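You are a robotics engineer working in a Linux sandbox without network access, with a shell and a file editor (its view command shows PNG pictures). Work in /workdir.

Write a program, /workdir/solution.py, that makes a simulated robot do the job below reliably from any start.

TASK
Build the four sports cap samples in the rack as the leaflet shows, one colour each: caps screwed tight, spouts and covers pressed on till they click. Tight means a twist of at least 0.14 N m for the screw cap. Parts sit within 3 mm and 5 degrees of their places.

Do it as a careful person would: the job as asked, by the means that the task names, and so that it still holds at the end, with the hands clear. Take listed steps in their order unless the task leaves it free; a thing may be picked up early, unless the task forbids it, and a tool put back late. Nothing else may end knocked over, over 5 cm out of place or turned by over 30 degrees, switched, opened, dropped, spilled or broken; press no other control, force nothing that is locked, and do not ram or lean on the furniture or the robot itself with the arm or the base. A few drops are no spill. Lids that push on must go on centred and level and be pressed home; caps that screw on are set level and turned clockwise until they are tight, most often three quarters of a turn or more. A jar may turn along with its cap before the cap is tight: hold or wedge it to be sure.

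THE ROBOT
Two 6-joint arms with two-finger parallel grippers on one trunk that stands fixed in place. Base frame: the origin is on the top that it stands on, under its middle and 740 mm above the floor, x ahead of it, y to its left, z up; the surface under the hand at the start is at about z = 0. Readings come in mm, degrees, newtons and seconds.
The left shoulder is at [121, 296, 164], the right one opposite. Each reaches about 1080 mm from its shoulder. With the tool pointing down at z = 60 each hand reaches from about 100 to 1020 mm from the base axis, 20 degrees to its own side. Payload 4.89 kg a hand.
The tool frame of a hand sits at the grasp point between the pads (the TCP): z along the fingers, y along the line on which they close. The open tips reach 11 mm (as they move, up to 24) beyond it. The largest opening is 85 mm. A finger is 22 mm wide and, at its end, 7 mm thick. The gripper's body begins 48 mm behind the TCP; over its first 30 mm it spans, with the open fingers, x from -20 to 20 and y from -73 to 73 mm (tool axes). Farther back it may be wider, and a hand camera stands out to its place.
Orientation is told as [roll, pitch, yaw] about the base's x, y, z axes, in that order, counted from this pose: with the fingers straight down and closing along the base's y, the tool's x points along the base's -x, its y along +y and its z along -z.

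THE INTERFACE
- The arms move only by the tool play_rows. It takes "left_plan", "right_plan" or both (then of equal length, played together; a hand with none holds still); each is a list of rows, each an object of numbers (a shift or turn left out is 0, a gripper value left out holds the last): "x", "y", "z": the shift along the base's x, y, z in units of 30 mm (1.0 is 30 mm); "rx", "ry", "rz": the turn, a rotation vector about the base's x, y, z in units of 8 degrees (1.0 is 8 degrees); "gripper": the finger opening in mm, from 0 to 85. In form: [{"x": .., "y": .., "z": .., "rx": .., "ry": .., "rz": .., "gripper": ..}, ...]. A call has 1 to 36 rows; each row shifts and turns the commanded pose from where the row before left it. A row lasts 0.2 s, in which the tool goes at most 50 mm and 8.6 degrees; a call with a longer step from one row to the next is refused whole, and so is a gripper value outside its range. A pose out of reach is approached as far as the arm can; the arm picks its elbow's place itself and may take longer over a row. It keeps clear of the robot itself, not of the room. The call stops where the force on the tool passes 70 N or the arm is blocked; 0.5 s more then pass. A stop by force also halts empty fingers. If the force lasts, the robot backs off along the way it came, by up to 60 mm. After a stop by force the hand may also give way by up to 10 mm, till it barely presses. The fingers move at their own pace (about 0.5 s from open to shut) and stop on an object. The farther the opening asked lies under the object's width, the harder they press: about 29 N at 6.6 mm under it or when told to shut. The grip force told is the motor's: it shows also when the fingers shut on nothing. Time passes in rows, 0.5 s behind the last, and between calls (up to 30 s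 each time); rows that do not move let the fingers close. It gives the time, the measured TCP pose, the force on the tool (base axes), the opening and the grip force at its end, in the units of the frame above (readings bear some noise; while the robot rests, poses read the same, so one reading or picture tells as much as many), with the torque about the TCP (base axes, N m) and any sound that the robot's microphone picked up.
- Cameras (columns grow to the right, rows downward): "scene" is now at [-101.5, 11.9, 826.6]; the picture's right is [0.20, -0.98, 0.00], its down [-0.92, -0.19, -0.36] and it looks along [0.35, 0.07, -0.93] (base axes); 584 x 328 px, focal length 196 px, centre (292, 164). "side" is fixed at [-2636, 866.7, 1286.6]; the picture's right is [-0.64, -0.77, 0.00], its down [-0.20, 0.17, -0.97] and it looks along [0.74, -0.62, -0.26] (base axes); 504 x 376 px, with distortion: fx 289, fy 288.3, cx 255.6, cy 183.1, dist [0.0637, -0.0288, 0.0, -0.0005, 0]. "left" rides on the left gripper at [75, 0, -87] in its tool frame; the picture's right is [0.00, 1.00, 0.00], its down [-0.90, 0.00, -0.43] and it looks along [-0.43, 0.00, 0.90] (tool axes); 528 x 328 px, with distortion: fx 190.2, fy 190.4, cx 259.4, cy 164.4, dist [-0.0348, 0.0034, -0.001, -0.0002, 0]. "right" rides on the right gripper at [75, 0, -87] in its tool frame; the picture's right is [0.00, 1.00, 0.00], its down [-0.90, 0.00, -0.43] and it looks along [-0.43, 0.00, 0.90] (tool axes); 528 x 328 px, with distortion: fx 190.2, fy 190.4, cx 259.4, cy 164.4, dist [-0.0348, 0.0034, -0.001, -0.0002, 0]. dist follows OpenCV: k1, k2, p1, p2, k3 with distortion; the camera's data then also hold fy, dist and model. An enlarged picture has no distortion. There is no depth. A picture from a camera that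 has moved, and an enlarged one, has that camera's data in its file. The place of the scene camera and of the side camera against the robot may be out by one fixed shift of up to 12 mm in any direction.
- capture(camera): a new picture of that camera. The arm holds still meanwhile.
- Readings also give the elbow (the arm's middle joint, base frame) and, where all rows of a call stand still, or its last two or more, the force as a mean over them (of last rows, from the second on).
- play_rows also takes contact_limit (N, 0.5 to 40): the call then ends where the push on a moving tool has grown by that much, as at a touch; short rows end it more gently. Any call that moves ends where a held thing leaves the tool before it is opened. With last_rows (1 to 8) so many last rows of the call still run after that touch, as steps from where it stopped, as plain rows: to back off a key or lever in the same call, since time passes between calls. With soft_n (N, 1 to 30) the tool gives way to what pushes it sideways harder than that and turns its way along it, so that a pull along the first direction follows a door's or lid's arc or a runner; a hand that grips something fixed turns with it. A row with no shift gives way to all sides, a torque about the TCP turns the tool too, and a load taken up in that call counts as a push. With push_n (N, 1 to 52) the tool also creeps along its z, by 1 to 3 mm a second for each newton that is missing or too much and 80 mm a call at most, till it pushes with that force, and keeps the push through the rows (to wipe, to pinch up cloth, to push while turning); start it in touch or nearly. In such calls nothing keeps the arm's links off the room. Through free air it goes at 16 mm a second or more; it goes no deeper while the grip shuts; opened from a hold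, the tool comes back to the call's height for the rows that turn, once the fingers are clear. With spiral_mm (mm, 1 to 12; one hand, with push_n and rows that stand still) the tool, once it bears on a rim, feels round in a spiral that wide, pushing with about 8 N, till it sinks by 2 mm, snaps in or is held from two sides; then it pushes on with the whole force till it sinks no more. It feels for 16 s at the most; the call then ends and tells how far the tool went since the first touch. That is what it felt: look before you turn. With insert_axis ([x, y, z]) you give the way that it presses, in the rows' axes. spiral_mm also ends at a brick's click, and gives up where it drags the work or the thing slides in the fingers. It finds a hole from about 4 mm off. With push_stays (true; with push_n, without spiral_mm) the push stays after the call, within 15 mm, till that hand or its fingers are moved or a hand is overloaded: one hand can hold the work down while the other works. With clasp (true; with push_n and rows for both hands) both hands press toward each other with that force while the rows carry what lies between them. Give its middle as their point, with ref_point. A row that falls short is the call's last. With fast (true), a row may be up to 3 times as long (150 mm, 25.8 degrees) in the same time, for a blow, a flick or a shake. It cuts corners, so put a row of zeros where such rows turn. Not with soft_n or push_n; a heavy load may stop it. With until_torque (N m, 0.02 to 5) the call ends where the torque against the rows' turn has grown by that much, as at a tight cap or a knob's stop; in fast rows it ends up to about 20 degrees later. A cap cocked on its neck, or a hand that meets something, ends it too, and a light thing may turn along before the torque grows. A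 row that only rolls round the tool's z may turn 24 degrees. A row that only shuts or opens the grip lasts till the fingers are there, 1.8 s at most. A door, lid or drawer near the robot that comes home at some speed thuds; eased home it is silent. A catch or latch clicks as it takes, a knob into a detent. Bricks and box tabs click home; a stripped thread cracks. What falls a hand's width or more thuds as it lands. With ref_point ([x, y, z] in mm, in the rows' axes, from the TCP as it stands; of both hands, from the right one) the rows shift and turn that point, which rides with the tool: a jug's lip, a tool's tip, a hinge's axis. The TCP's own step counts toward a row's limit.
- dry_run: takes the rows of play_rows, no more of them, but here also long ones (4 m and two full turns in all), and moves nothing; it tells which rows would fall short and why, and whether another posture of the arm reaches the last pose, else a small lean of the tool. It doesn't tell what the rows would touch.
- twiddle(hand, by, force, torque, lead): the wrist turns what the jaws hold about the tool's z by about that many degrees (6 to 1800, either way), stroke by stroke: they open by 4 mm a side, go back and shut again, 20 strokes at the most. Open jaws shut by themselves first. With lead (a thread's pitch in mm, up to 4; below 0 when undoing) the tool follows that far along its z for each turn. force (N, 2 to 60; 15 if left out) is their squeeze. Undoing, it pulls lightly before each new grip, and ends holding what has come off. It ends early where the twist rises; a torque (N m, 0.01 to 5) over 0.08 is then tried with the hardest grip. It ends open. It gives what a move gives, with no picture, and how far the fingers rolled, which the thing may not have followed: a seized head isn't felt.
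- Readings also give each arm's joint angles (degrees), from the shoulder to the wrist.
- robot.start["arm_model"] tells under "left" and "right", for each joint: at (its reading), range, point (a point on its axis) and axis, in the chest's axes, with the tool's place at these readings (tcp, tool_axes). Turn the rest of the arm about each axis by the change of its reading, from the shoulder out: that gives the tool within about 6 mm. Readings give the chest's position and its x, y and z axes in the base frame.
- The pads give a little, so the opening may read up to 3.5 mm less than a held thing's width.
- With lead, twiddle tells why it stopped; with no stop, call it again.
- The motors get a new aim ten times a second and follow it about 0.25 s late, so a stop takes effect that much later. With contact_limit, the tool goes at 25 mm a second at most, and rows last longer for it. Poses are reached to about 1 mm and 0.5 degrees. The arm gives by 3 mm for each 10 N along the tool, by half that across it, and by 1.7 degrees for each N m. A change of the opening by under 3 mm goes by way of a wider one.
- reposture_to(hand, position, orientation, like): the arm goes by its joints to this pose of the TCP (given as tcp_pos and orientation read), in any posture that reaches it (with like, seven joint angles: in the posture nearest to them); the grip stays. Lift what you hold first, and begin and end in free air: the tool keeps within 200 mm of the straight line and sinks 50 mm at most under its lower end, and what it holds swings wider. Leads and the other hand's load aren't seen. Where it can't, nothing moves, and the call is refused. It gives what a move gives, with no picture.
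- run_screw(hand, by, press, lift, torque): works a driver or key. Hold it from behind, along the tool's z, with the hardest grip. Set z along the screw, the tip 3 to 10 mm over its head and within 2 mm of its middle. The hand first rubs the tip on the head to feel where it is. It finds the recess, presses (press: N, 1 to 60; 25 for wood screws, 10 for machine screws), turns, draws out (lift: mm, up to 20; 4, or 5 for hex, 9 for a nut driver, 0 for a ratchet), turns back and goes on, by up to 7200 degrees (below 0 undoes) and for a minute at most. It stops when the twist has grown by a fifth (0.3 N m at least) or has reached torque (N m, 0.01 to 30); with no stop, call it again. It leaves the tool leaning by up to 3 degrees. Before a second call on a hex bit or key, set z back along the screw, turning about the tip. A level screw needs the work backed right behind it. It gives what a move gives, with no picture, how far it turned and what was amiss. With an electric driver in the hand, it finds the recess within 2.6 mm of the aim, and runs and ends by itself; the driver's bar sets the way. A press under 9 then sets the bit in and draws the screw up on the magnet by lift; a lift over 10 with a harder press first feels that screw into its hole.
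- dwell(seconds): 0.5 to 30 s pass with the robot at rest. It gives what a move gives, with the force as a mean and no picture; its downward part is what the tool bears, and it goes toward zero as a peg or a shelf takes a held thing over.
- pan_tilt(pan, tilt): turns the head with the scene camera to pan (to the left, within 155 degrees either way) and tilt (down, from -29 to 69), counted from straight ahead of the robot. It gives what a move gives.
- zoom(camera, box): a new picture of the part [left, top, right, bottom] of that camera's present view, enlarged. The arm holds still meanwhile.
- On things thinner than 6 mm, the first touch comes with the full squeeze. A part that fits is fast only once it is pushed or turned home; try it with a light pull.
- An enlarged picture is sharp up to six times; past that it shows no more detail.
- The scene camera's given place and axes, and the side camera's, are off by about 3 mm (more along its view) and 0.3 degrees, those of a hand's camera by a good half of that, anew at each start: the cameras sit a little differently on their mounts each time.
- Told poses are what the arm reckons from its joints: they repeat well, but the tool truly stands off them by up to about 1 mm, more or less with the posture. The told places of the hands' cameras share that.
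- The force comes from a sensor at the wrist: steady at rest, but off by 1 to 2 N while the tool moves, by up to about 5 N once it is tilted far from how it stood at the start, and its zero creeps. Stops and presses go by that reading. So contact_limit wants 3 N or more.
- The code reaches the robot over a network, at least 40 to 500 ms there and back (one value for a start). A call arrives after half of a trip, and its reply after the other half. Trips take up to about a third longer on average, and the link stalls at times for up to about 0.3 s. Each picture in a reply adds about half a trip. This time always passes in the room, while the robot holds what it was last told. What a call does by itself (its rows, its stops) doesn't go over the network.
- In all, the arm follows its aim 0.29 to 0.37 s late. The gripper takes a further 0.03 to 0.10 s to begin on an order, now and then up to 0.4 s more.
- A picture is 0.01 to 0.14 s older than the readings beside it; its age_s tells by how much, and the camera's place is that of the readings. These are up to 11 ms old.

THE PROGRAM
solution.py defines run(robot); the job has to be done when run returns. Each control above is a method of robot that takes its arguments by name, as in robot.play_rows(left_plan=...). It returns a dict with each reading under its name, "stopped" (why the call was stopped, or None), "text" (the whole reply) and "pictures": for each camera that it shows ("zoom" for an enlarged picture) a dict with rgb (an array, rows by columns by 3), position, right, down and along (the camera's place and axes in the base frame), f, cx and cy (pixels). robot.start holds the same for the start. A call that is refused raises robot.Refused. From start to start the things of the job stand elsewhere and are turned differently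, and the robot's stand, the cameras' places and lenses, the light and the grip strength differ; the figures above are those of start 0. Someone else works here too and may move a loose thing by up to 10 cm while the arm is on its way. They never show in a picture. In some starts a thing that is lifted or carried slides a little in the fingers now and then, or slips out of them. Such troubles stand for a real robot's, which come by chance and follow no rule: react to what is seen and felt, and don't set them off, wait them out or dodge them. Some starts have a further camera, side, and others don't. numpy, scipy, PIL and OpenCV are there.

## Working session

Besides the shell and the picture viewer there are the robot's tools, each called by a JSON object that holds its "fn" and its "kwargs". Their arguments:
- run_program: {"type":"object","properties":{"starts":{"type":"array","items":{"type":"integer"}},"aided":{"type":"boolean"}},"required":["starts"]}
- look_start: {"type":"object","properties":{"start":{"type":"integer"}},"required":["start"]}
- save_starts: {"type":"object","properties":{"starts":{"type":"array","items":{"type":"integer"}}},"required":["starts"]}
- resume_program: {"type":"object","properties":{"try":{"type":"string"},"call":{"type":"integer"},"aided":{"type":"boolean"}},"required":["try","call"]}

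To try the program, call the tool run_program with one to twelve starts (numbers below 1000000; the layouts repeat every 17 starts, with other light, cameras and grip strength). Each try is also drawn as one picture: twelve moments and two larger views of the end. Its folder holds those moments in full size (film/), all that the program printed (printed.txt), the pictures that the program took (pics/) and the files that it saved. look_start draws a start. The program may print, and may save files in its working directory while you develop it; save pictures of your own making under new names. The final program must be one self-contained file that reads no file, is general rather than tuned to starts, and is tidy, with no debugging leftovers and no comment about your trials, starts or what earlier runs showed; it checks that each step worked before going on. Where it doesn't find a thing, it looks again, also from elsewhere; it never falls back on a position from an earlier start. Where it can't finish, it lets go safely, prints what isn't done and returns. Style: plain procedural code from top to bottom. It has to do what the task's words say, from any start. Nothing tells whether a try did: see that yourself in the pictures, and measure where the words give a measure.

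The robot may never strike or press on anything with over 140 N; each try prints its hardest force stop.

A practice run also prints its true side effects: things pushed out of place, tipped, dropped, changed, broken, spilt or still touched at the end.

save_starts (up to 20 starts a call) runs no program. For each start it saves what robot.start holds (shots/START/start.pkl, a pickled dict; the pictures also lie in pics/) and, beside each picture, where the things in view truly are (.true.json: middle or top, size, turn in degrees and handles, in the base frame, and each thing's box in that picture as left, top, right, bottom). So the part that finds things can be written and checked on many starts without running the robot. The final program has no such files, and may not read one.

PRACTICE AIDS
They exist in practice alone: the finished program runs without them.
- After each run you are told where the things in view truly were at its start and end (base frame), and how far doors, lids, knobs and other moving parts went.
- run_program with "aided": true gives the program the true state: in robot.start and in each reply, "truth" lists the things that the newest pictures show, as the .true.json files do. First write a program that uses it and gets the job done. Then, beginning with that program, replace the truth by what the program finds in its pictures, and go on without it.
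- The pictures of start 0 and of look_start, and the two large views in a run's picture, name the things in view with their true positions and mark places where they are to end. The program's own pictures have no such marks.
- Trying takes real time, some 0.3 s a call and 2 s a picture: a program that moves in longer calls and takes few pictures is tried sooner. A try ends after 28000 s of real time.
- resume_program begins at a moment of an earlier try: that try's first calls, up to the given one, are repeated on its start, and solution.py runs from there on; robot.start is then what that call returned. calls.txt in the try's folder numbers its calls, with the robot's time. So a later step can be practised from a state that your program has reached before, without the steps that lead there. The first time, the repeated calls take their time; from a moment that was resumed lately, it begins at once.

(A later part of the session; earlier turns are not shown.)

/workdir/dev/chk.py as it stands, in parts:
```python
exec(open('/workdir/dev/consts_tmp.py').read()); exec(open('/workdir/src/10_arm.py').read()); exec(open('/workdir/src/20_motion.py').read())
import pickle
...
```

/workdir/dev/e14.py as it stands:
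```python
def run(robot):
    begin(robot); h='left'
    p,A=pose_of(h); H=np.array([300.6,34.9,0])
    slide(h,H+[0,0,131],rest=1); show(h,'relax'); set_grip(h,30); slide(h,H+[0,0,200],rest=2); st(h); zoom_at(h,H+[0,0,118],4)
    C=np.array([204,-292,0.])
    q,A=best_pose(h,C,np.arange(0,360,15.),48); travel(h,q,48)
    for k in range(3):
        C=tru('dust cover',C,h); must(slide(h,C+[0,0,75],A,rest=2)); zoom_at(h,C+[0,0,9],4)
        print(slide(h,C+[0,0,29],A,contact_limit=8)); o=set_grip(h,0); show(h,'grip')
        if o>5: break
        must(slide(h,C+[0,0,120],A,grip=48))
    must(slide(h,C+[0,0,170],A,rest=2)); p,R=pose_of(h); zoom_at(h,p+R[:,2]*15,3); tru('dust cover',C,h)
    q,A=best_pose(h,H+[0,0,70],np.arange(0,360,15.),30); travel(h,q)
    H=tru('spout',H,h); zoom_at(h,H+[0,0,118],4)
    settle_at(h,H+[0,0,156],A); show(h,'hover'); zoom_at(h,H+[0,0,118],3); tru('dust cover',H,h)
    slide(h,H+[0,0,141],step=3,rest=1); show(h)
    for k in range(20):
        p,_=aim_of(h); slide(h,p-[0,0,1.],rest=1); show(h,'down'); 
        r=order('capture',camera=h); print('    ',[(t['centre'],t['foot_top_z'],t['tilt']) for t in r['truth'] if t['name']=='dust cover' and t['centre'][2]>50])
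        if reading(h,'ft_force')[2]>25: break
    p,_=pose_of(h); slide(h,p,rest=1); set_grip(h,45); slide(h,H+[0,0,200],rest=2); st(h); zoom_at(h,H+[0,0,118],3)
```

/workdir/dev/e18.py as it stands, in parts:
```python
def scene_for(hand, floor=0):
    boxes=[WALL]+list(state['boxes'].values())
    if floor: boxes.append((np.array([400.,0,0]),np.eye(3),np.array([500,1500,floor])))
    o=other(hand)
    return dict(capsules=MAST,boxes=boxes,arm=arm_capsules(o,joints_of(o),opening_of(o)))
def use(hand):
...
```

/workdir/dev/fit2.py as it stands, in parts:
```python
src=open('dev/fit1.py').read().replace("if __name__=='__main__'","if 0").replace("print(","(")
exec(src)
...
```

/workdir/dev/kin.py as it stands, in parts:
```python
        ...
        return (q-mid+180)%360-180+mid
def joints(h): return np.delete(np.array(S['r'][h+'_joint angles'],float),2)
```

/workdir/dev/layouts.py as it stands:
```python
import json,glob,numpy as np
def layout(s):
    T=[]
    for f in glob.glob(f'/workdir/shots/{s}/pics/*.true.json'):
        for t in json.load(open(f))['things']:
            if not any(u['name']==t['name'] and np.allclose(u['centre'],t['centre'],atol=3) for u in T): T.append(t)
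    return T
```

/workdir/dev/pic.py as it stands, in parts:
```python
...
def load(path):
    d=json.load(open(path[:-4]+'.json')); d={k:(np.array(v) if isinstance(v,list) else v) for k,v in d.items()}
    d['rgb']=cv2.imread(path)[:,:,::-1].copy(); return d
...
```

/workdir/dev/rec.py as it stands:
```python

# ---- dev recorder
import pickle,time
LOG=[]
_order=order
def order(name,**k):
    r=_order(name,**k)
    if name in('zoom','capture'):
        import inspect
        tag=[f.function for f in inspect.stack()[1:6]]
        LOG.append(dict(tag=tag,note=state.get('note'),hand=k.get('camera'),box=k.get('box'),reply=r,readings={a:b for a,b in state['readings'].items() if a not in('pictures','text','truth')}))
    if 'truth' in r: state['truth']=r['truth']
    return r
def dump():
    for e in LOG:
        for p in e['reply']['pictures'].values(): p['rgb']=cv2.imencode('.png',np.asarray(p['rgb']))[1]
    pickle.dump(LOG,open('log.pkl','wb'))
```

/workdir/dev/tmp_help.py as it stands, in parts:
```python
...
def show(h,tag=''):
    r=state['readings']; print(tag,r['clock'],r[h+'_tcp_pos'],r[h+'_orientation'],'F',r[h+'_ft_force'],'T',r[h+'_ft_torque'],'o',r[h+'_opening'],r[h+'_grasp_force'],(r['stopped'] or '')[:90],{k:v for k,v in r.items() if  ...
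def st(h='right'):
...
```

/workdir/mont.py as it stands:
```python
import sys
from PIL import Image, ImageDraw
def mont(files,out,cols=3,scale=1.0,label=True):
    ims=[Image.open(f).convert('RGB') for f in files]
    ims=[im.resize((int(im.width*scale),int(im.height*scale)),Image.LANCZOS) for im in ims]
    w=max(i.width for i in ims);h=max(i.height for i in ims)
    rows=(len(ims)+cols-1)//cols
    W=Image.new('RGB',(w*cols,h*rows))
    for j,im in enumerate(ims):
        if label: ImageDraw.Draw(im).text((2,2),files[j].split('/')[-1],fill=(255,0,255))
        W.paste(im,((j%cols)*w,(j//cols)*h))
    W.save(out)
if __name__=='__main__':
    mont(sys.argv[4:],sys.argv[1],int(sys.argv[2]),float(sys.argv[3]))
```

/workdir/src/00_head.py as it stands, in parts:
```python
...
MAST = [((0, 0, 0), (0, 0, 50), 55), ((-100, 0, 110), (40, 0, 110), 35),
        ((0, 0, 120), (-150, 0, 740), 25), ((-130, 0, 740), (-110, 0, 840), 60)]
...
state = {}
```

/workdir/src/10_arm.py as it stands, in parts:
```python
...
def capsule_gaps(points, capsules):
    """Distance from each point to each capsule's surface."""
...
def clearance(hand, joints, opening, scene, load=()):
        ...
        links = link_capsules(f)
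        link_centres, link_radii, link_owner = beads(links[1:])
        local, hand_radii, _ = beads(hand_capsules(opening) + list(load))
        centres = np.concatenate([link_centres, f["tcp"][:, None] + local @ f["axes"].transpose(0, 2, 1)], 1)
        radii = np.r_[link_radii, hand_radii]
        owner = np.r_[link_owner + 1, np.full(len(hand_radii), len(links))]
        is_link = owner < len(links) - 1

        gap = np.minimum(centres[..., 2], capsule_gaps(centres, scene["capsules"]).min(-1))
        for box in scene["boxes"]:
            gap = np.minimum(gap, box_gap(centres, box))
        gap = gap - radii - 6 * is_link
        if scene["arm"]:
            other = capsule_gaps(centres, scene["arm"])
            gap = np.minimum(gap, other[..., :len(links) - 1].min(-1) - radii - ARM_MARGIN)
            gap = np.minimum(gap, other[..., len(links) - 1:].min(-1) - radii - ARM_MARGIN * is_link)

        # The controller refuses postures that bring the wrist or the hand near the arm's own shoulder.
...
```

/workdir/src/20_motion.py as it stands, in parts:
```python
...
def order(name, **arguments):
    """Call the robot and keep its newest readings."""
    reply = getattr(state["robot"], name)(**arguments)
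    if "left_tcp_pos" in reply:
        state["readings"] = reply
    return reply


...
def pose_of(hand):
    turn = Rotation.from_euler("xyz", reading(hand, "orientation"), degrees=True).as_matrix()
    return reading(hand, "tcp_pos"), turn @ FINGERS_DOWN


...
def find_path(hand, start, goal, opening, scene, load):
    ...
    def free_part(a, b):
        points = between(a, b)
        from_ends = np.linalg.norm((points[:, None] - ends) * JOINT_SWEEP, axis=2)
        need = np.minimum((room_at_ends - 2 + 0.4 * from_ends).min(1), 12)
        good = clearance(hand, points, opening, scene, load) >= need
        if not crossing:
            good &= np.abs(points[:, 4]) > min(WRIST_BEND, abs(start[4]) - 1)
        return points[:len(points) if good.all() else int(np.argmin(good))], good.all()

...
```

{"fn": "run_program", "kwargs": {"starts": [0,5,7,14], "aided": true}}

```text
start 0: the program ran to its end; ended at 3 s after 2 calls; force stops 0; side effects: none; picture: runs/025_start0/film.png
truly, at the start (base frame, mm): sample rack middle [118.0, 186.0, 21.0], turned -13.0 degrees; preform middle [270.0, 347.0, 24.0], turned -105.0 degrees; preform middle [296.0, 444.0, 24.0], turned -105.0 degrees; preform middle [257.0, 299.0, 24.0], turned -105.0 degrees; preform middle [283.0, 396.0, 24.0], turned -105.0 degrees; screw cap middle [386.0, -97.0, 17.0], turned 77.0 degrees; dust cover middle [272.0, 45.0, 12.0], turned -68.0 degrees; screw cap middle [222.0, -347.0, 17.0], turned -154.0 degrees; spout middle [385.0, 58.0, 9.0], turned -61.0 degrees; dust cover middle [181.0, -78.0, 12.0], turned -126.0 degrees; screw cap middle [257.0, -33.0, 17.0], turned 123.0 degrees; spout middle [343.0, 66.0, 9.0], turned 102.0 degrees; dust cover middle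 [44.0, -107.0, 12.0], turned -49.0 degrees; screw cap middle [386.0, -232.0, 17.0], turned 17.0 degrees; dust cover middle [104.0, -61.0, 12.0], turned -7.0 degrees; leaflet middle [596.0, 73.0, 133.0], turned -94.0 degrees
truly, at the end (base frame, mm): sample rack middle [118.0, 186.0, 21.0], turned -13.0 degrees; preform middle [270.0, 347.0, 24.0], turned -105.0 degrees; preform middle [296.0, 444.0, 24.0], turned -105.0 degrees; preform middle [257.0, 299.0, 24.0], turned -105.0 degrees; preform middle [283.0, 396.0, 24.0], turned -105.0 degrees; screw cap middle [386.0, -97.0, 17.0], turned 77.0 degrees; spout middle [326.0, -300.0, 9.0], turned -43.0 degrees; dust cover middle [272.0, 45.0, 12.0], turned -68.0 degrees; screw cap middle [222.0, -347.0, 17.0], turned -154.0 degrees; spout middle [385.0, 58.0, 9.0], turned -61.0 degrees; dust cover middle [181.0, -78.0, 12.0], turned -126.0 degrees; screw cap middle [257.0, -33.0, 17.0], turned 123.0 degrees; spout middle [343.0, 66.0, 9.0], turned 102.0 degrees; dust cover middle [44.0, -107.0, 12.0], turned -49.0 degrees; screw cap middle [386.0, -232.0, 17.0], turned 17.0 degrees; dust cover middle [104.0, -61.0, 12.0], turned -7.0 degrees
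trouble no clear way for the left arm

start 5: the program ran to its end; ended at 2 s after 2 calls; force stops 0; side effects: none; picture: runs/025_start5/film.png
truly, at the start (base frame, mm): sample rack middle [287.0, 176.0, 21.0], turned 84.0 degrees; preform middle [278.0, 430.0, 24.0], turned -79.0 degrees; preform middle [259.0, 529.0, 24.0], turned -79.0 degrees; preform middle [288.0, 381.0, 24.0], turned -79.0 degrees; preform middle [269.0, 480.0, 24.0], turned -79.0 degrees; screw cap middle [370.0, 14.0, 17.0], turned 22.0 degrees; spout middle [405.0, -107.0, 9.0], turned 13.0 degrees; dust cover middle [196.0, 68.0, 12.0], turned 23.0 degrees; screw cap middle [311.0, -171.0, 17.0], turned 163.0 degrees; spout middle [245.0, -138.0, 9.0], turned 7.0 degrees; dust cover middle [345.0, -75.0, 12.0], turned -155.0 degrees; screw cap middle [292.0, -288.0, 17.0], turned 145.0 degrees; spout middle [305.0, -121.0, 9.0], turned -79.0 degrees; dust cover middle [382.0, 176.0, 12.0], turned -49.0 degrees; screw cap middle [88.0, -214.0, 17.0], turned -43.0 degrees; spout middle [163.0, -156.0, 9.0], turned 156.0 degrees
truly, at the end (base frame, mm): sample rack middle [287.0, 176.0, 21.0], turned 84.0 degrees; preform middle [278.0, 430.0, 24.0], turned -79.0 degrees; preform middle [259.0, 529.0, 24.0], turned -79.0 degrees; preform middle [288.0, 381.0, 24.0], turned -79.0 degrees; preform middle [269.0, 480.0, 24.0], turned -79.0 degrees; screw cap middle [370.0, 14.0, 17.0], turned 22.0 degrees; spout middle [405.0, -107.0, 9.0], turned 13.0 degrees; dust cover middle [196.0, 68.0, 12.0], turned 23.0 degrees; screw cap middle [311.0, -171.0, 17.0], turned 163.0 degrees; spout middle [245.0, -138.0, 9.0], turned 7.0 degrees; dust cover middle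 [345.0, -75.0, 12.0], turned -155.0 degrees; screw cap middle [292.0, -288.0, 17.0], turned 145.0 degrees; spout middle [305.0, -121.0, 9.0], turned -79.0 degrees; dust cover middle [382.0, 176.0, 12.0], turned -49.0 degrees; screw cap middle [88.0, -214.0, 17.0], turned -43.0 degrees; spout middle [163.0, -156.0, 9.0], turned 156.0 degrees
trouble no clear way for the left arm

start 7: the program ran to its end; ended at 3 s after 2 calls; force stops 0; side effects: none; picture: runs/025_start7/film.png
truly, at the start (base frame, mm): sample rack middle [243.0, 203.0, 21.0], turned 7.0 degrees; preform middle [420.0, 387.0, 24.0], turned -73.0 degrees; preform middle [391.0, 484.0, 24.0], turned -73.0 degrees; preform middle [434.0, 340.0, 24.0], turned -73.0 degrees; preform middle [405.0, 436.0, 24.0], turned -73.0 degrees; screw cap middle [374.0, 116.0, 17.0], turned -6.0 degrees; dust cover middle [421.0, 246.0, 12.0], turned -83.0 degrees; screw cap middle [154.0, -101.0, 17.0], turned 54.0 degrees; screw cap middle [330.0, 45.0, 17.0], turned 68.0 degrees; spout middle [522.0, -19.0, 9.0], turned 97.0 degrees; screw cap middle [398.0, -354.0, 17.0], turned -137.0 degrees; spout middle [401.0, -150.0, 9.0], turned -44.0 degrees; leaflet middle [645.0, 221.0, 133.0], turned -87.0 degrees; preform cradle middle [414.0, 412.0, 12.0], turned -73.0 degrees
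truly, at the end (base frame, mm): sample rack middle [243.0, 203.0, 21.0], turned 7.0 degrees; preform middle [420.0, 387.0, 24.0], turned -73.0 degrees; preform middle [391.0, 484.0, 24.0], turned -73.0 degrees; preform middle [434.0, 340.0, 24.0], turned -73.0 degrees; preform middle [405.0, 436.0, 24.0], turned -73.0 degrees; screw cap middle [374.0, 116.0, 17.0], turned -6.0 degrees; dust cover middle [421.0, 246.0, 12.0], turned -83.0 degrees; screw cap middle [154.0, -101.0, 17.0], turned 54.0 degrees; screw cap middle [330.0, 45.0, 17.0], turned 68.0 degrees; spout middle [522.0, -19.0, 9.0], turned 97.0 degrees; screw cap middle [398.0, -354.0, 17.0], turned -137.0 degrees; spout middle [401.0, -150.0, 9.0], turned -44.0 degrees; leaflet middle [645.0, 221.0, 133.0], turned -87.0 degrees; preform cradle middle [414.0, 412.0, 12.0], turned -73.0 degrees
trouble no clear way for the left arm

start 14: the program ran to its end; ended at 2 s after 2 calls; force stops 0; side effects: none; picture: runs/025_start14/film.png
truly, at the start (base frame, mm): sample rack middle [227.0, 65.0, 21.0], turned -91.0 degrees; preform middle [379.0, 388.0, 24.0], turned -63.0 degrees; preform middle [333.0, 478.0, 24.0], turned -63.0 degrees; preform middle [402.0, 343.0, 24.0], turned -63.0 degrees; preform middle [356.0, 433.0, 24.0], turned -63.0 degrees; screw cap middle [340.0, 88.0, 17.0], turned -6.0 degrees; spout middle [275.0, -362.0, 9.0], turned 20.0 degrees; dust cover middle [285.0, -120.0, 12.0], turned 109.0 degrees; screw cap middle [150.0, -198.0, 17.0], turned 93.0 degrees; spout middle [334.0, 195.0, 9.0], turned 113.0 degrees; dust cover middle [397.0, 2.0, 12.0], turned -37.0 degrees; screw cap middle [42.0, -233.0, 17.0], turned -93.0 degrees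; dust cover middle [272.0, -178.0, 12.0], turned 118.0 degrees; screw cap middle [301.0, -47.0, 17.0], turned -171.0 degrees; spout middle [204.0, -274.0, 9.0], turned -89.0 degrees; dust cover middle [291.0, 31.0, 12.0], turned 87.0 degrees
truly, at the end (base frame, mm): sample rack middle [227.0, 65.0, 21.0], turned -91.0 degrees; preform middle [379.0, 388.0, 24.0], turned -63.0 degrees; preform middle [333.0, 478.0, 24.0], turned -63.0 degrees; preform middle [402.0, 343.0, 24.0], turned -63.0 degrees; preform middle [356.0, 433.0, 24.0], turned -63.0 degrees; screw cap middle [340.0, 88.0, 17.0], turned -6.0 degrees; spout middle [275.0, -362.0, 9.0], turned 20.0 degrees; dust cover middle [285.0, -120.0, 12.0], turned 109.0 degrees; screw cap middle [150.0, -198.0, 17.0], turned 93.0 degrees; spout middle [334.0, 195.0, 9.0], turned 113.0 degrees; dust cover middle [397.0, 2.0, 12.0], turned -37.0 degrees; screw cap middle [42.0, -233.0, 17.0], turned -93.0 degrees; dust cover middle [272.0, -178.0, 12.0], turned 118.0 degrees; screw cap middle [301.0, -47.0, 17.0], turned -171.0 degrees; spout middle [204.0, -274.0, 9.0], turned -89.0 degrees; dust cover middle [291.0, 31.0, 12.0], turned 87.0 degrees
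trouble no clear way for the left arm
```

```bash
cd /workdir; ls -l --time-style=full-iso runs/02[5-8]*/ | grep -v total | awk '{print $1,$5,$7,$9}'
```

```text
runs/025_start0/:   
-rw-r--r-- 36 00:00:00.000000000 calls.txt
drwxr-xr-x 4096 15:02:53.871802321 film
-rw-r--r-- 893992 00:00:00.000000000 film.png
-rw-r--r-- 5 15:02:47.686177544 log.pkl
drwxr-xr-x 4096 15:02:36.027141604 pics
-rw-r--r-- 38 15:02:47.683802060 printed.txt
-rw-r--r-- 21645 15:02:35.472799038 solution.py
   
runs/025_start14/:   
-rw-r--r-- 36 00:00:00.000000000 calls.txt
drwxr-xr-x 4096 15:02:51.383802216 film
-rw-r--r-- 863520 00:00:00.000000000 film.png
-rw-r--r-- 5 15:02:45.375198351 log.pkl
drwxr-xr-x 4096 15:02:34.584528233 pics
-rw-r--r-- 38 15:02:45.371801963 printed.txt
-rw-r--r-- 21645 15:02:34.073368707 solution.py
   
runs/025_start5/:   
-rw-r--r-- 36 00:00:00.000000000 calls.txt
drwxr-xr-x 4096 15:02:53.323802298 film
-rw-r--r-- 921264 00:00:00.000000000 film.png
-rw-r--r-- 5 15:02:48.450505740 log.pkl
drwxr-xr-x 4096 15:02:36.145993339 pics
-rw-r--r-- 38 15:02:48.447802093 printed.txt
-rw-r--r-- 21645 15:02:35.625970347 solution.py
   
runs/025_start7/:   
-rw-r--r-- 36 00:00:00.000000000 calls.txt
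drwxr-xr-x 4096 15:02:55.003802369 film
-rw-r--r-- 850183 00:00:00.000000000 film.png
-rw-r--r-- 5 15:02:48.831777393 log.pkl
drwxr-xr-x 4096 15:02:36.096252824 pics
-rw-r--r-- 38 15:02:48.827802109 printed.txt
-rw-r--r-- 21645 15:02:35.554253076 solution.py
```

```bash
cd /workdir && python3 - <<'EOF'
s=open('/workdir/src/10_arm.py').read()
s=s.replace('''        gap = np.minimum(centres[..., 2], capsule_gaps(centres, scene["capsules"]).min(-1))
''','''        gap = centres[..., 2] - scene["floor"] * (owner >= 4)
        gap = np.minimum(gap, capsule_gaps(centres, scene["capsules"]).min(-1))
''')
open('/workdir/src/10_arm.py','w').write(s)
s=open('/workdir/dev/e18.py').read()
s=s.replace("    if floor: boxes.append((np.array([400.,0,0]),np.eye(3),np.array([500,1500,floor])))\n","").replace("capsules=MAST,boxes","floor=floor,capsules=MAST,boxes")
open('/workdir/dev/e18.py','w').write(s)
EOF
cat > dev/mock.py <<'EOF'
import sys,pickle,runpy,time,numpy as np
sys.path.insert(0,'/workdir/dev')
from layouts import layout
from scipy.spatial.transform import Rotation
class Mock:
    class Refused(Exception): pass
    def __init__(s,n,G):
        s.G=G; s.start=pickle.load(open(f'/workdir/shots/{n}/start.pkl','rb')); s.r=dict(s.start); s.T=layout(n); s.start['truth']=s.T; s.calls=0; s.pics=0
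        s.q={h:np.delete(s.r[h+'_joint angles'],2) for h in('left','right')}
        s.p={h:(G['forward'](h,s.q[h])['tcp'][0],G['forward'](h,s.q[h])['axes'][0]) for h in s.q}
    def reply(s,**k):
        r=dict(s.r,stopped=None,truth=s.T,pictures={},**k); s.calls+=1
        for h in s.q:
            r[h+'_tcp_pos']=s.p[h][0].tolist(); r[h+'_orientation']=Rotation.from_matrix(s.p[h][1]@s.G['FINGERS_DOWN']).as_euler('xyz',degrees=True).tolist(); r[h+'_joint angles']=np.insert(s.q[h],2,0).tolist()
        return r
    def play_rows(s,left_plan=None,right_plan=None,**k):
        for h,plan in(('left',left_plan),('right',right_plan)):
            for row in plan or []:
                d=np.array([row.get(a,0) for a in 'xyz'])*30; w=np.array([row.get('r'+a,0) for a in 'xyz'])*8
                roll=np.linalg.norm(np.cross(w,s.p[h][1][:,2]))<.5
                if np.linalg.norm(d)>50 or np.linalg.norm(w)>(24 if roll else 8.6): raise s.Refused(f'long row {d} {w}')
                p=(s.p[h][0]+d,Rotation.from_rotvec(w,degrees=True).as_matrix()@s.p[h][1])
                s.G['WRIST_BEND']-=11; q=s.G['inverse'](h,*p,np.sign(s.q[h][4]))[0]; s.G['WRIST_BEND']+=11
                if not np.isfinite(q).all() or np.abs(q-s.q[h]).max()>60: print('MOCK jump',h,s.q[h].round(),q.round()); return s.reply(**{'hand out of reach':1})
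                s.p[h]=p; s.q[h]=q; s.r['clock']+=.2 if 'contact_limit' not in k else max(.2,np.linalg.norm(d)/25)
                if 'gripper' in row: s.r[h+'_opening']=max(row['gripper'],getattr(s,'width',0))
        s.r['clock']+=.8
        return s.reply()
    def reposture_to(s,hand,position,orientation,like):
        s.q[hand]=np.delete(like,2); f=s.G['forward'](hand,s.q[hand]); s.p[hand]=(f['tcp'][0],f['axes'][0]); s.r['clock']+=1.5; return s.reply()
    def zoom(s,camera,box):
        s.pics+=1; r=s.reply(); r['pictures']={'zoom':dict(s.start['pictures'][camera])}; return r
    def dwell(s,seconds): s.r['clock']+=seconds; return s.reply()
if __name__=='__main__':
    for n in sys.argv[2:]:
        G={}; exec(compile(open(sys.argv[1]).read(),sys.argv[1],'exec'),G); G['dump']=lambda:None
        m=Mock(int(n),G); t=time.time(); G['run'](m); print('== start',n,'clock %.0f calls %d pics %d cpu %.0f'%(m.r['clock'],m.calls,m.pics,time.time()-t),flush=True)
EOF
cat src/00_head.py src/10_arm.py src/20_motion.py dev/rec.py dev/e18.py > solution.py; python3 dev/mock.py solution.py 0 7 2 10 2>&1 | tail -40
```

```text
right 11.599999999999996
right 16.59999999999998
right 19.599999999999973
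right 23.199999999999964
left 49.40000000000014
left 56.00000000000022
== start 0 clock 127 calls 54 pics 17 cpu 0
right 15.399999999999988
right 20.399999999999974
right 23.399999999999967
right 26.999999999999957
left 53.20000000000018
left 59.80000000000026
== start 7 clock 128 calls 51 pics 16 cpu 0
right 12.399999999999993
right 17.39999999999998
right 20.399999999999974
right 23.999999999999964
left 50.20000000000015
left 56.80000000000023
Traceback (most recent call last):
  File "/workdir/dev/mock.py", line 37, in <module>
    m=Mock(int(n),G); t=time.time(); G['run'](m); print('== start',n,'clock %.0f calls %d pics %d cpu %.0f'%(m.r['clock'],m.calls,m.pics,time.time()-t),flush=True)
                                     ~~~~~~~~^^^
  File "solution.py", line 459, in run
    L=[t for t in T if t['name']=='leaflet'][0]; Rl=rot(UP,L['yaw']+90)
      ~~~~~~~~~~~~~~~~~~~~~~~~~~~~~~~~~~~~~~^^^
IndexError: list index out of range
```

```bash
cd /workdir && python3 - <<'EOF'
s=open('/workdir/dev/e18.py').read()
s=s.replace("L=[t for t in T if t['name']=='leaflet'][0];","L=([t for t in T+robot.start['truth'] if t['name']=='leaflet']+[dict(yaw=-90,centre=[580,50,0])])[0];")
open('/workdir/dev/e18.py','w').write(s)
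EOF
cat src/00_head.py src/10_arm.py src/20_motion.py dev/rec.py dev/e18.py > solution.py; python3 dev/mock.py solution.py 2 2>&1 | tail -1
```

```text
== start 2 clock 123 calls 51 pics 16 cpu 0
```

{"fn": "run_program", "kwargs": {"starts": [0,2,3,5,6,7,14,16], "aided": true}}

```text
start 0: the program ran to its end; ended at 134 s after 51 calls; force stops 0; side effects: none; picture: runs/026_start0/film.png
truly, at the start (base frame, mm): sample rack middle [118.0, 186.0, 21.0], turned -13.0 degrees; preform middle [270.0, 347.0, 24.0], turned -105.0 degrees; preform middle [296.0, 444.0, 24.0], turned -105.0 degrees; preform middle [257.0, 299.0, 24.0], turned -105.0 degrees; preform middle [283.0, 396.0, 24.0], turned -105.0 degrees; screw cap middle [386.0, -97.0, 17.0], turned 77.0 degrees; dust cover middle [272.0, 45.0, 12.0], turned -68.0 degrees; screw cap middle [222.0, -347.0, 17.0], turned -154.0 degrees; spout middle [385.0, 58.0, 9.0], turned -61.0 degrees; dust cover middle [181.0, -78.0, 12.0], turned -126.0 degrees; screw cap middle [257.0, -33.0, 17.0], turned 123.0 degrees; spout middle [343.0, 66.0, 9.0], turned 102.0 degrees; dust cover middle [44.0, -107.0, 12.0], turned -49.0 degrees; screw cap middle [386.0, -232.0, 17.0], turned 17.0 degrees; dust cover middle [104.0, -61.0, 12.0], turned -7.0 degrees; leaflet middle [596.0, 73.0, 133.0], turned -94.0 degrees
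truly, at the end (base frame, mm): sample rack middle [118.0, 186.0, 21.0], turned -13.0 degrees; preform middle [270.0, 347.0, 24.0], turned -105.0 degrees; preform middle [296.0, 444.0, 24.0], turned -105.0 degrees; preform middle [257.0, 299.0, 24.0], turned -105.0 degrees; preform middle [283.0, 396.0, 24.0], turned -105.0 degrees; screw cap middle [386.0, -97.0, 17.0], turned 77.0 degrees; spout middle [326.0, -300.0, 9.0], turned -43.0 degrees; dust cover middle [272.0, 45.0, 12.0], turned -68.0 degrees; screw cap middle [222.0, -347.0, 17.0], turned -154.0 degrees; spout middle [385.0, 58.0, 9.0], turned -61.0 degrees; dust cover middle [181.0, -78.0, 12.0], turned -126.0 degrees; screw cap middle [257.0, -33.0, 17.0], turned 123.0 degrees; spout middle [343.0, 66.0, 9.0], turned 102.0 degrees; dust cover middle [44.0, -107.0, 12.0], turned -49.0 degrees; screw cap middle [386.0, -232.0, 17.0], turned 17.0 degrees; dust cover middle [104.0, -61.0, 12.0], turned -7.0 degrees
right 12.0
right 17.5
right 21.0
right 25.0
left 52.1
left 59.2

start 2: the program ran to its end; ended at 146 s after 51 calls; force stops 0; side effects: none; picture: runs/026_start2/film.png
truly, at the start (base frame, mm): sample rack middle [255.0, 128.0, 21.0], turned 100.0 degrees; preform middle [260.0, 403.0, 24.0], turned -101.0 degrees; preform middle [278.0, 502.0, 24.0], turned -101.0 degrees; preform middle [251.0, 354.0, 24.0], turned -101.0 degrees; preform middle [269.0, 453.0, 24.0], turned -101.0 degrees; screw cap middle [176.0, -64.0, 17.0], turned -126.0 degrees; spout middle [384.0, -39.0, 9.0], turned -28.0 degrees; dust cover middle [168.0, 130.0, 12.0], turned 54.0 degrees; screw cap middle [342.0, -145.0, 17.0], turned -17.0 degrees; spout middle [80.0,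 138.0, 9.0], turned -82.0 degrees; dust cover middle [336.0, 155.0, 12.0], turned 175.0 degrees; screw cap middle [367.0, 94.0, 17.0], turned -154.0 degrees; dust cover middle [193.0, -133.0, 12.0], turned 153.0 degrees; screw cap middle [329.0, -69.0, 17.0], turned -32.0 degrees; spout middle [340.0, 7.0, 9.0], turned 103.0 degrees; dust cover middle [301.0, -270.0, 12.0], turned 119.0 degrees
truly, at the end (base frame, mm): sample rack middle [255.0, 128.0, 21.0], turned 100.0 degrees; preform middle [260.0, 403.0, 24.0], turned -101.0 degrees; preform middle [278.0, 502.0, 24.0], turned -101.0 degrees; preform middle [251.0, 354.0, 24.0], turned -101.0 degrees; preform middle [269.0, 453.0, 24.0], turned -101.0 degrees; screw cap middle [176.0, -64.0, 17.0], turned -126.0 degrees; spout middle [384.0, -39.0, 9.0], turned -28.0 degrees; dust cover middle [168.0, 130.0, 12.0], turned 54.0 degrees; screw cap middle [342.0, -145.0, 17.0], turned -17.0 degrees; spout middle [80.0, 138.0, 9.0], turned -82.0 degrees; dust cover middle [336.0, 155.0, 12.0], turned 175.0 degrees; screw cap middle [367.0, 94.0, 17.0], turned -154.0 degrees; dust cover middle [193.0, -133.0, 12.0], turned 153.0 degrees; screw cap middle [329.0, -69.0, 17.0], turned -32.0 degrees; spout middle [340.0, 7.0, 9.0], turned 103.0 degrees; dust cover middle [301.0, -270.0, 12.0], turned 119.0 degrees
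right 13.3
right 19.4
right 23.4
right 27.9
left 56.2
left 63.8

start 3: the program ran to its end; ended at 122 s after 50 calls; force stops 0; side effects: none; picture: runs/026_start3/film.png
truly, at the start (base frame, mm): sample rack middle [359.0, 180.0, 21.0], turned -111.0 degrees; preform middle [256.0, 462.0, 24.0], turned -69.0 degrees; preform middle [220.0, 556.0, 24.0], turned -69.0 degrees; preform middle [273.0, 415.0, 24.0], turned -69.0 degrees; preform middle [238.0, 510.0, 24.0], turned -69.0 degrees; screw cap middle [119.0, -142.0, 17.0], turned 48.0 degrees; dust cover middle [136.0, 184.0, 12.0], turned -151.0 degrees; screw cap middle [40.0, 85.0, 17.0], turned 4.0 degrees; dust cover middle [353.0, -120.0, 12.0], turned -49.0 degrees; screw cap middle [186.0, -305.0, 17.0], turned -29.0 degrees; spout middle [478.0, -148.0, 9.0], turned 9.0 degrees; dust cover middle [303.0, -1.0, 12.0], turned -134.0 degrees; screw cap middle [342.0, -64.0, 17.0], turned -7.0 degrees; dust cover middle [426.0, -92.0, 12.0], turned -68.0 degrees; leaflet middle [613.0, 133.0, 133.0], turned -90.0 degrees
truly, at the end (base frame, mm): sample rack middle [359.0, 180.0, 21.0], turned -111.0 degrees; preform middle [256.0, 462.0, 24.0], turned -69.0 degrees; preform middle [220.0, 556.0, 24.0], turned -69.0 degrees; preform middle [273.0, 415.0, 24.0], turned -69.0 degrees; preform middle [238.0, 510.0, 24.0], turned -69.0 degrees; screw cap middle [119.0, -142.0, 17.0], turned 48.0 degrees; spout middle [63.0, -217.0, 9.0], turned 103.0 degrees; dust cover middle [136.0, 184.0, 12.0], turned -151.0 degrees; screw cap middle [40.0, 85.0, 17.0], turned 4.0 degrees; spout middle [126.0, -62.0, 9.0], turned -25.0 degrees; dust cover middle [353.0, -120.0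, 12.0], turned -49.0 degrees; screw cap middle [186.0, -305.0, 17.0], turned -29.0 degrees; spout middle [478.0, -148.0, 9.0], turned 9.0 degrees; dust cover middle [303.0, -1.0, 12.0], turned -134.0 degrees; screw cap middle [342.0, -64.0, 17.0], turned -7.0 degrees; spout middle [220.0, 30.0, 9.0], turned -60.0 degrees
right 12.8
right 17.9
right 21.0
right 24.7
left 50.9
left 57.5

start 5: the program ran to its end; ended at 124 s after 51 calls; force stops 0; side effects: none; picture: runs/026_start5/film.png
truly, at the start (base frame, mm): sample rack middle [287.0, 176.0, 21.0], turned 84.0 degrees; preform middle [278.0, 430.0, 24.0], turned -79.0 degrees; preform middle [259.0, 529.0, 24.0], turned -79.0 degrees; preform middle [288.0, 381.0, 24.0], turned -79.0 degrees; preform middle [269.0, 480.0, 24.0], turned -79.0 degrees; screw cap middle [370.0, 14.0, 17.0], turned 22.0 degrees; spout middle [405.0, -107.0, 9.0], turned 13.0 degrees; dust cover middle [196.0, 68.0, 12.0], turned 23.0 degrees; screw cap middle [311.0, -171.0, 17.0], turned 163.0 degrees; spout middle [245.0, -138.0, 9.0], turned 7.0 degrees; dust cover middle [345.0, -75.0, 12.0], turned -155.0 degrees; screw cap middle [292.0, -288.0, 17.0], turned 145.0 degrees; spout middle [305.0, -121.0, 9.0], turned -79.0 degrees; dust cover middle [382.0, 176.0, 12.0], turned -49.0 degrees; screw cap middle [88.0, -214.0, 17.0], turned -43.0 degrees; spout middle [163.0, -156.0, 9.0], turned 156.0 degrees
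truly, at the end (base frame, mm): sample rack middle [287.0, 176.0, 21.0], turned 84.0 degrees; preform middle [278.0, 430.0, 24.0], turned -79.0 degrees; preform middle [259.0, 529.0, 24.0], turned -79.0 degrees; preform middle [288.0, 381.0, 24.0], turned -79.0 degrees; preform middle [269.0, 480.0, 24.0], turned -79.0 degrees; screw cap middle [370.0, 14.0, 17.0], turned 22.0 degrees; spout middle [405.0, -107.0, 9.0], turned 13.0 degrees; dust cover middle [196.0, 68.0, 12.0], turned 23.0 degrees; screw cap middle [311.0, -171.0, 17.0], turned 163.0 degrees; spout middle [245.0, -138.0, 9.0], turned 7.0 degrees; dust cover middle [345.0, -75.0, 12.0], turned -155.0 degrees; screw cap middle [292.0, -288.0, 17.0], turned 145.0 degrees; spout middle [305.0, -121.0, 9.0], turned -79.0 degrees; dust cover middle [382.0, 176.0, 12.0], turned -49.0 degrees; screw cap middle [88.0, -214.0, 17.0], turned -43.0 degrees; spout middle [163.0, -156.0, 9.0], turned 156.0 degrees
right 15.3
right 20.4
right 23.4
right 27.0
left 53.0
left 59.7

start 6: the program ran to its end; ended at 148 s after 51 calls; force stops 0; side effects: none; picture: runs/026_start6/film.png
truly, at the start (base frame, mm): sample rack middle [413.0, 169.0, 21.0], turned 88.0 degrees; preform middle [204.0, 159.0, 24.0], turned -59.0 degrees; preform middle [151.0, 245.0, 24.0], turned -59.0 degrees; preform middle [230.0, 116.0, 24.0], turned -59.0 degrees; preform middle [177.0, 203.0, 24.0], turned -59.0 degrees; screw cap middle [309.0, -334.0, 17.0], turned -68.0 degrees; dust cover middle [339.0, -251.0, 12.0], turned -17.0 degrees; screw cap middle [303.0, -160.0, 17.0], turned 132.0 degrees; dust cover middle [361.0, -83.0, 12.0], turned -167.0 degrees; screw cap middle [330.0, 172.0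, 17.0], turned -42.0 degrees; dust cover middle [410.0, -468.0, 12.0], turned 54.0 degrees; screw cap middle [171.0, -345.0, 17.0], turned 2.0 degrees; dust cover middle [383.0, -183.0, 12.0], turned 171.0 degrees; leaflet middle [579.0, -105.0, 133.0], turned -84.0 degrees
truly, at the end (base frame, mm): sample rack middle [413.0, 169.0, 21.0], turned 88.0 degrees; preform middle [204.0, 159.0, 24.0], turned -59.0 degrees; preform middle [151.0, 245.0, 24.0], turned -59.0 degrees; preform middle [230.0, 116.0, 24.0], turned -59.0 degrees; preform middle [177.0, 203.0, 24.0], turned -59.0 degrees; screw cap middle [309.0, -334.0, 17.0], turned -68.0 degrees; spout middle [296.0, 23.0, 9.0], turned 120.0 degrees; dust cover middle [339.0, -251.0, 12.0], turned -17.0 degrees; screw cap middle [303.0, -160.0, 17.0], turned 132.0 degrees; spout middle [226.0, -23.0, 9.0], turned 129.0 degrees; dust cover middle [361.0, -83.0, 12.0], turned -167.0 degrees; screw cap middle [330.0, 172.0, 17.0], turned -42.0 degrees; spout middle [137.0, -156.0, 9.0], turned 91.0 degrees; dust cover middle [410.0, -468.0, 12.0], turned 54.0 degrees; screw cap middle [171.0, -345.0, 17.0], turned 2.0 degrees; dust cover middle [383.0, -183.0, 12.0], turned 171.0 degrees
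right 16.9
right 22.8
right 26.7
right 31.2
left 59.3
left 66.8

start 7: the program ran to its end; ended at 153 s after 54 calls; force stops 0; side effects: none; picture: runs/026_start7/film.png
truly, at the start (base frame, mm): sample rack middle [243.0, 203.0, 21.0], turned 7.0 degrees; preform middle [420.0, 387.0, 24.0], turned -73.0 degrees; preform middle [391.0, 484.0, 24.0], turned -73.0 degrees; preform middle [434.0, 340.0, 24.0], turned -73.0 degrees; preform middle [405.0, 436.0, 24.0], turned -73.0 degrees; screw cap middle [374.0, 116.0, 17.0], turned -6.0 degrees; dust cover middle [421.0, 246.0, 12.0], turned -83.0 degrees; screw cap middle [154.0, -101.0, 17.0], turned 54.0 degrees; screw cap middle [330.0, 45.0, 17.0], turned 68.0 degrees; spout middle [522.0, -19.0, 9.0], turned 97.0 degrees; screw cap middle [398.0, -354.0, 17.0], turned -137.0 degrees; spout middle [401.0, -150.0, 9.0], turned -44.0 degrees; leaflet middle [645.0, 221.0, 133.0], turned -87.0 degrees; preform cradle middle [414.0, 412.0, 12.0], turned -73.0 degrees
truly, at the end (base frame, mm): sample rack middle [243.0, 203.0, 21.0], turned 7.0 degrees; preform middle [420.0, 387.0, 24.0], turned -73.0 degrees; preform middle [391.0, 484.0, 24.0], turned -73.0 degrees; preform middle [434.0, 340.0, 24.0], turned -73.0 degrees; preform middle [405.0, 436.0, 24.0], turned -73.0 degrees; screw cap middle [374.0, 116.0, 17.0], turned -6.0 degrees; spout middle [169.0, -339.0, 9.0], turned -154.0 degrees; dust cover middle [421.0, 246.0, 12.0], turned -83.0 degrees; screw cap middle [154.0, -101.0, 17.0], turned 54.0 degrees; spout middle [224.0, -243.0, 9.0], turned 28.0 degrees; screw cap middle [330.0, 45.0, 17.0], turned 68.0 degrees; spout middle [522.0, -19.0, 9.0],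 turned 97.0 degrees; dust cover middle [148.0, 120.0, 12.0], turned -90.0 degrees; screw cap middle [398.0, -354.0, 17.0], turned -137.0 degrees; spout middle [401.0, -150.0, 9.0], turned -44.0 degrees; dust cover middle [300.0, -12.0, 12.0], turned 63.0 degrees
right 16.6
right 22.4
right 26.1
right 30.5
left 58.3
left 65.6

start 14: the program ran to its end; ended at 127 s after 54 calls; force stops 0; side effects: none; picture: runs/026_start14/film.png
truly, at the start (base frame, mm): sample rack middle [227.0, 65.0, 21.0], turned -91.0 degrees; preform middle [379.0, 388.0, 24.0], turned -63.0 degrees; preform middle [333.0, 478.0, 24.0], turned -63.0 degrees; preform middle [402.0, 343.0, 24.0], turned -63.0 degrees; preform middle [356.0, 433.0, 24.0], turned -63.0 degrees; screw cap middle [340.0, 88.0, 17.0], turned -6.0 degrees; spout middle [275.0, -362.0, 9.0], turned 20.0 degrees; dust cover middle [285.0, -120.0, 12.0], turned 109.0 degrees; screw cap middle [150.0, -198.0, 17.0], turned 93.0 degrees; spout middle [334.0, 195.0, 9.0], turned 113.0 degrees; dust cover middle [397.0, 2.0, 12.0], turned -37.0 degrees; screw cap middle [42.0, -233.0, 17.0], turned -93.0 degrees; dust cover middle [272.0, -178.0, 12.0], turned 118.0 degrees; screw cap middle [301.0, -47.0, 17.0], turned -171.0 degrees; spout middle [204.0, -274.0, 9.0], turned -89.0 degrees; dust cover middle [291.0, 31.0, 12.0], turned 87.0 degrees
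truly, at the end (base frame, mm): sample rack middle [227.0, 65.0, 21.0], turned -91.0 degrees; preform middle [379.0, 388.0, 24.0], turned -63.0 degrees; preform middle [333.0, 478.0, 24.0], turned -63.0 degrees; preform middle [402.0, 343.0, 24.0], turned -63.0 degrees; preform middle [356.0, 433.0, 24.0], turned -63.0 degrees; screw cap middle [340.0, 88.0, 17.0], turned -6.0 degrees; spout middle [275.0, -362.0, 9.0], turned 20.0 degrees; dust cover middle [285.0, -120.0, 12.0], turned 109.0 degrees; screw cap middle [150.0, -198.0, 17.0], turned 93.0 degrees; spout middle [334.0, 195.0, 9.0], turned 113.0 degrees; dust cover middle [397.0, 2.0, 12.0], turned -37.0 degrees; screw cap middle [42.0, -233.0, 17.0], turned -93.0 degrees; spout middle [69.0, 36.0, 9.0], turned 144.0 degrees; dust cover middle [272.0, -178.0, 12.0], turned 118.0 degrees; screw cap middle [301.0, -47.0, 17.0], turned -171.0 degrees; spout middle [204.0, -274.0, 9.0], turned -89.0 degrees
right 13.4
right 18.4
right 21.4
right 24.9
left 50.8
left 57.4

start 16: the program ran to its end; ended at 123 s after 55 calls; force stops 0; side effects: none; picture: runs/026_start16/film.png
truly, at the start (base frame, mm): sample rack middle [352.0, 42.0, 21.0], turned -180.0 degrees; preform middle [310.0, 317.0, 24.0], turned -104.0 degrees; preform middle [334.0, 415.0, 24.0], turned -104.0 degrees; preform middle [322.0, 366.0, 24.0], turned -104.0 degrees; screw cap middle [339.0, -301.0, 17.0], turned -66.0 degrees; spout middle [344.0, -196.0, 9.0], turned -24.0 degrees; dust cover middle [489.0, -129.0, 12.0], turned 148.0 degrees; screw cap middle [277.0, -258.0, 17.0], turned 1.0 degrees; screw cap middle [483.0, -327.0, 17.0], turned 131.0 degrees; spout middle [333.0, -115.0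, 9.0], turned 6.0 degrees; screw cap middle [204.0, -240.0, 17.0], turned -85.0 degrees; spout middle [347.0, -369.0, 9.0], turned 34.0 degrees; dust cover middle [333.0, -57.0, 12.0], turned 162.0 degrees; leaflet middle [660.0, -15.0, 133.0], turned -88.0 degrees
truly, at the end (base frame, mm): sample rack middle [352.0, 42.0, 21.0], turned -180.0 degrees; preform middle [310.0, 317.0, 24.0], turned -104.0 degrees; preform middle [334.0, 415.0, 24.0], turned -104.0 degrees; preform middle [298.0, 268.0, 24.0], turned -104.0 degrees; preform middle [322.0, 366.0, 24.0], turned -104.0 degrees; screw cap middle [339.0, -301.0, 17.0], turned -66.0 degrees; spout middle [344.0, -196.0, 9.0], turned -24.0 degrees; dust cover middle [489.0, -129.0, 12.0], turned 148.0 degrees; screw cap middle [277.0, -258.0, 17.0], turned 1.0 degrees; spout middle [204.0, -80.0, 9.0], turned -177.0 degrees; dust cover middle [88.0, -86.0, 12.0], turned 174.0 degrees; screw cap middle [483.0, -327.0, 17.0], turned 131.0 degrees; spout middle [333.0, -115.0, 9.0], turned 6.0 degrees; dust cover middle [179.0, -19.0, 12.0], turned -120.0 degrees; screw cap middle [204.0, -240.0, 17.0], turned -85.0 degrees; spout middle [347.0, -369.0, 9.0], turned 34.0 degrees
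right 15.8
right 20.7
right 23.7
right 27.2
left 54.5
left 61.1
```

```bash
cd /workdir; ls -l --time-style=full-iso runs/026*/solution.py runs/026*/printed.txt | awk '{print $7,$9}'
```

```text
15:04:58.079807560 runs/026_start0/printed.txt
15:04:09.009039110 runs/026_start0/solution.py
15:04:57.967807555 runs/026_start14/printed.txt
15:04:10.796144348 runs/026_start14/solution.py
15:05:01.939807723 runs/026_start16/printed.txt
15:04:12.757799781 runs/026_start16/solution.py
15:04:47.575807117 runs/026_start2/printed.txt
15:03:52.726368134 runs/026_start2/solution.py
15:04:41.387806856 runs/026_start3/printed.txt
15:03:52.832065649 runs/026_start3/solution.py
15:04:42.239806892 runs/026_start5/printed.txt
15:03:51.787336422 runs/026_start5/solution.py
15:04:47.555807116 runs/026_start6/printed.txt
15:03:53.441197445 runs/026_start6/solution.py
15:05:05.975807893 runs/026_start7/printed.txt
15:04:13.724797253 runs/026_start7/solution.py
```

```bash
cd /workdir && python3 mont.py pics/m.png 4 0.9 runs/026_start14/pics/*_zoom.png; cat > dev/logs.py <<'EOF'
import pickle,cv2,numpy as np,glob,sys
sys.path.insert(0,'/workdir/dev')
from layouts import layout
def load_log(d):
    L=pickle.load(open(d+'/log.pkl','rb'))
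    for e in L:
        for p in e['reply']['pictures'].values(): p['rgb']=cv2.imdecode(p['rgb'],1); e['pic']=p
    return L
def all_truth(L,s):
    T=layout(s%17)
    for e in L:
        for t in e['reply'].get('truth',[]):
            if not any(u['name']==t['name'] and np.allclose(u['centre'],t['centre'],atol=4) for u in T): T.append(t)
    return T
def mont(ims,cols,out='/workdir/pics/m.png',scale=1):
    ims=[cv2.resize(i if i.ndim==3 else np.dstack([i]*3),None,fx=scale,fy=scale,interpolation=cv2.INTER_AREA if scale<1 else cv2.INTER_CUBIC) for i in ims]
    h=max(i.shape[0] for i in ims); w=max(i.shape[1] for i in ims); rows=(len(ims)+cols-1)//cols
    W=np.zeros((rows*h,cols*w,3),np.uint8)
    for j,i in enumerate(ims): W[j//cols*h:j//cols*h+i.shape[0],j%cols*w:j%cols*w+i.shape[1]]=i
    cv2.imwrite(out,W[:,:,::-1])
EOF
cat > /tmp/t.py <<'EOF'
import sys; sys.path.insert(0,'/workdir/dev')
from logs import *
exec(open('/workdir/src/00_head.py').read()); exec(open('/workdir/src/10_arm.py').read()); exec(open('/workdir/src/20_motion.py').read())
L=load_log('/workdir/runs/026_start14')
for e in L:
    state['readings']=e['readings']; p,A=pose_of(e['hand']); pic=e['pic']; C=np.array([pic['right'],pic['down'],pic['along']]).T
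    print(e['note'],e['hand'],(A.T@(pic['position']-p)).round(2),(A.T@C)[:,2].round(4),(A.T@C)[:,0].round(4),pic['f'],pic['cx'],pic['cy'],np.round(e['box'],1),pic['rgb'].shape,list(e['reply'].keys())[:5])
EOF
python3 /tmp/t.py
```

```text
survey right [ 74.6   0.  -87.1] [-4.301e-01 -1.000e-04  9.028e-01] [-1.3e-03  1.0e+00 -4.0e-04] 332.0 262.5 299.5 [115   0 405 180] (328, 528, 3) ['stopped', 'text', '1.75 times; it has an f, cx and cy of its own', 'truth', 'pictures']
survey right [ 75.15  -0.8  -86.73] [-4.303e-01  8.000e-04  9.027e-01] [-9.0e-04  1.0e+00 -1.3e-03] 332.0 262.5 299.5 [115   0 405 180] (328, 528, 3) ['stopped', 'text', '1.75 times; it has an f, cx and cy of its own', 'truth', 'pictures']
survey right [ 75.35  -0.35 -87.03] [-4.303e-01 -4.000e-04  9.028e-01] [-1.e-03  1.e+00 -1.e-04] 332.0 262.5 299.5 [115   0 405 180] (328, 528, 3) ['stopped', 'text', '1.75 times; it has an f, cx and cy of its own', 'truth', 'pictures']
survey right [ 75.9    0.34 -87.06] [-0.4313 -0.0019  0.9022] [-0.0017  1.      0.0013] 332.0 262.5 299.5 [115   0 405 180] (328, 528, 3) ['stopped', 'text', '1.75 times; it has an f, cx and cy of its own', 'truth', 'pictures']
survey left [ 74.2    0.98 -87.64] [-0.4305  0.0012  0.9026] [-7.0e-04  1.0e+00 -1.5e-03] 332.0 262.5 299.5 [115   0 405 180] (328, 528, 3) ['stopped', 'text', '1.75 times; it has an f, cx and cy of its own', 'truth', 'pictures']
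survey left [ 75.76  -0.94 -87.6 ] [-4.312e-01 -8.000e-04  9.023e-01] [-8.e-04  1.e+00  6.e-04] 332.0 262.5 299.5 [115   0 405 180] (328, 528, 3) ['stopped', 'text', '1.75 times; it has an f, cx and cy of its own', 'truth', 'pictures']
cradle left [ 74.26  -0.68 -87.41] [-4.312e-01 -4.000e-04  9.023e-01] [-1.9e-03  1.0e+00 -5.0e-04] 409.0 262.4 228.8 [140.   60.5 380.  209.5] (328, 528, 3) ['stopped', 'text', '2.15 times; it has an f, cx and cy of its own', 'truth', 'pictures']
rack left [ 74.15  -0.45 -87.64] [-4.310e-01  5.000e-04  9.024e-01] [-0.0016  1.     -0.0014] 408.9 262.6 234.2 [139.9  58.  379.9 207.1] (328, 528, 3) ['stopped', 'text', '2.15 times; it has an f, cx and cy of its own', 'truth', 'pictures']
rack left [ 75.67  -0.8  -87.74] [-0.4309 -0.0019  0.9024] [-0.0019  0.9999  0.0012] 408.7 263.5 234.6 [139.5  57.8 379.5 206.9] (328, 528, 3) ['stopped', 'text', '2.15 times; it has an f, cx and cy of its own', 'truth', 'pictures']
rack left [ 75.63   1.35 -87.74] [-0.4301 -0.0011  0.9028] [-9.000e-04  9.999e-01  9.000e-04] 408.9 263.8 234.8 [139.4  57.7 379.4 206.8] (328, 528, 3) ['stopped', 'text', '2.15 times; it has an f, cx and cy of its own', 'truth', 'pictures']
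rack right [ 75.2   -0.69 -87.  ] [-0.4301 -0.      0.9027] [-9.000e-04  9.999e-01 -5.000e-04] 408.9 263.6 234.0 [139.5  58.1 379.5 207.2] (328, 528, 3) ['stopped', 'text', '2.15 times; it has an f, cx and cy of its own', 'truth', 'pictures']
rack right [ 75.72   0.28 -87.  ] [-0.4311 -0.0014  0.9024] [-1.8e-03  1.0e+00  5.0e-04] 408.9 265.5 235.2 [138.6  57.6 378.6 206.7] (328, 528, 3) ['stopped', 'text', '2.15 times; it has an f, cx and cy of its own', 'truth', 'pictures']
rack right [ 74.98   0.82 -87.01] [-0.43   -0.0015  0.9029] [-0.0017  1.      0.001 ] 408.9 264.0 235.3 [139.3  57.5 379.3 206.6] (328, 528, 3) ['stopped', 'text', '2.15 times; it has an f, cx and cy of its own', 'truth', 'pictures']
part right [ 75.53   0.2  -86.9 ] [-4.304e-01 -1.000e-04  9.026e-01] [2.e-04 1.e+00 1.e-04] 754.5 267.4 277.0 [192.5  95.1 324.5 177.1] (328, 528, 3) ['stopped', 'text', '3.97 times; it has an f, cx and cy of its own', 'truth', 'pictures']
part right [ 74.95  -0.77 -86.87] [-0.4303 -0.      0.9027] [-6.e-04  1.e+00 -2.e-04] 755.0 262.3 272.8 [193.8  96.2 325.8 178.2] (328, 528, 3) ['stopped', 'text', '3.97 times; it has an f, cx and cy of its own', 'truth', 'pictures']
part right [ 75.72  -0.26 -86.9 ] [-0.4308 -0.      0.9025] [-1.1e-03  1.0e+00 -4.0e-04] 755.0 266.6 275.7 [192.7  95.5 324.7 177.5] (328, 528, 3) ['stopped', 'text', '3.97 times; it has an f, cx and cy of its own', 'truth', 'pictures']
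part right [ 75.1   -0.69 -87.  ] [-4.309e-01 -4.000e-04  9.024e-01] [-1.5e-03  1.0e+00 -2.0e-04] 754.5 264.6 273.1 [193.2  96.1 325.2 178.1] (328, 528, 3) ['stopped', 'text', '3.97 times; it has an f, cx and cy of its own', 'truth', 'pictures']
```

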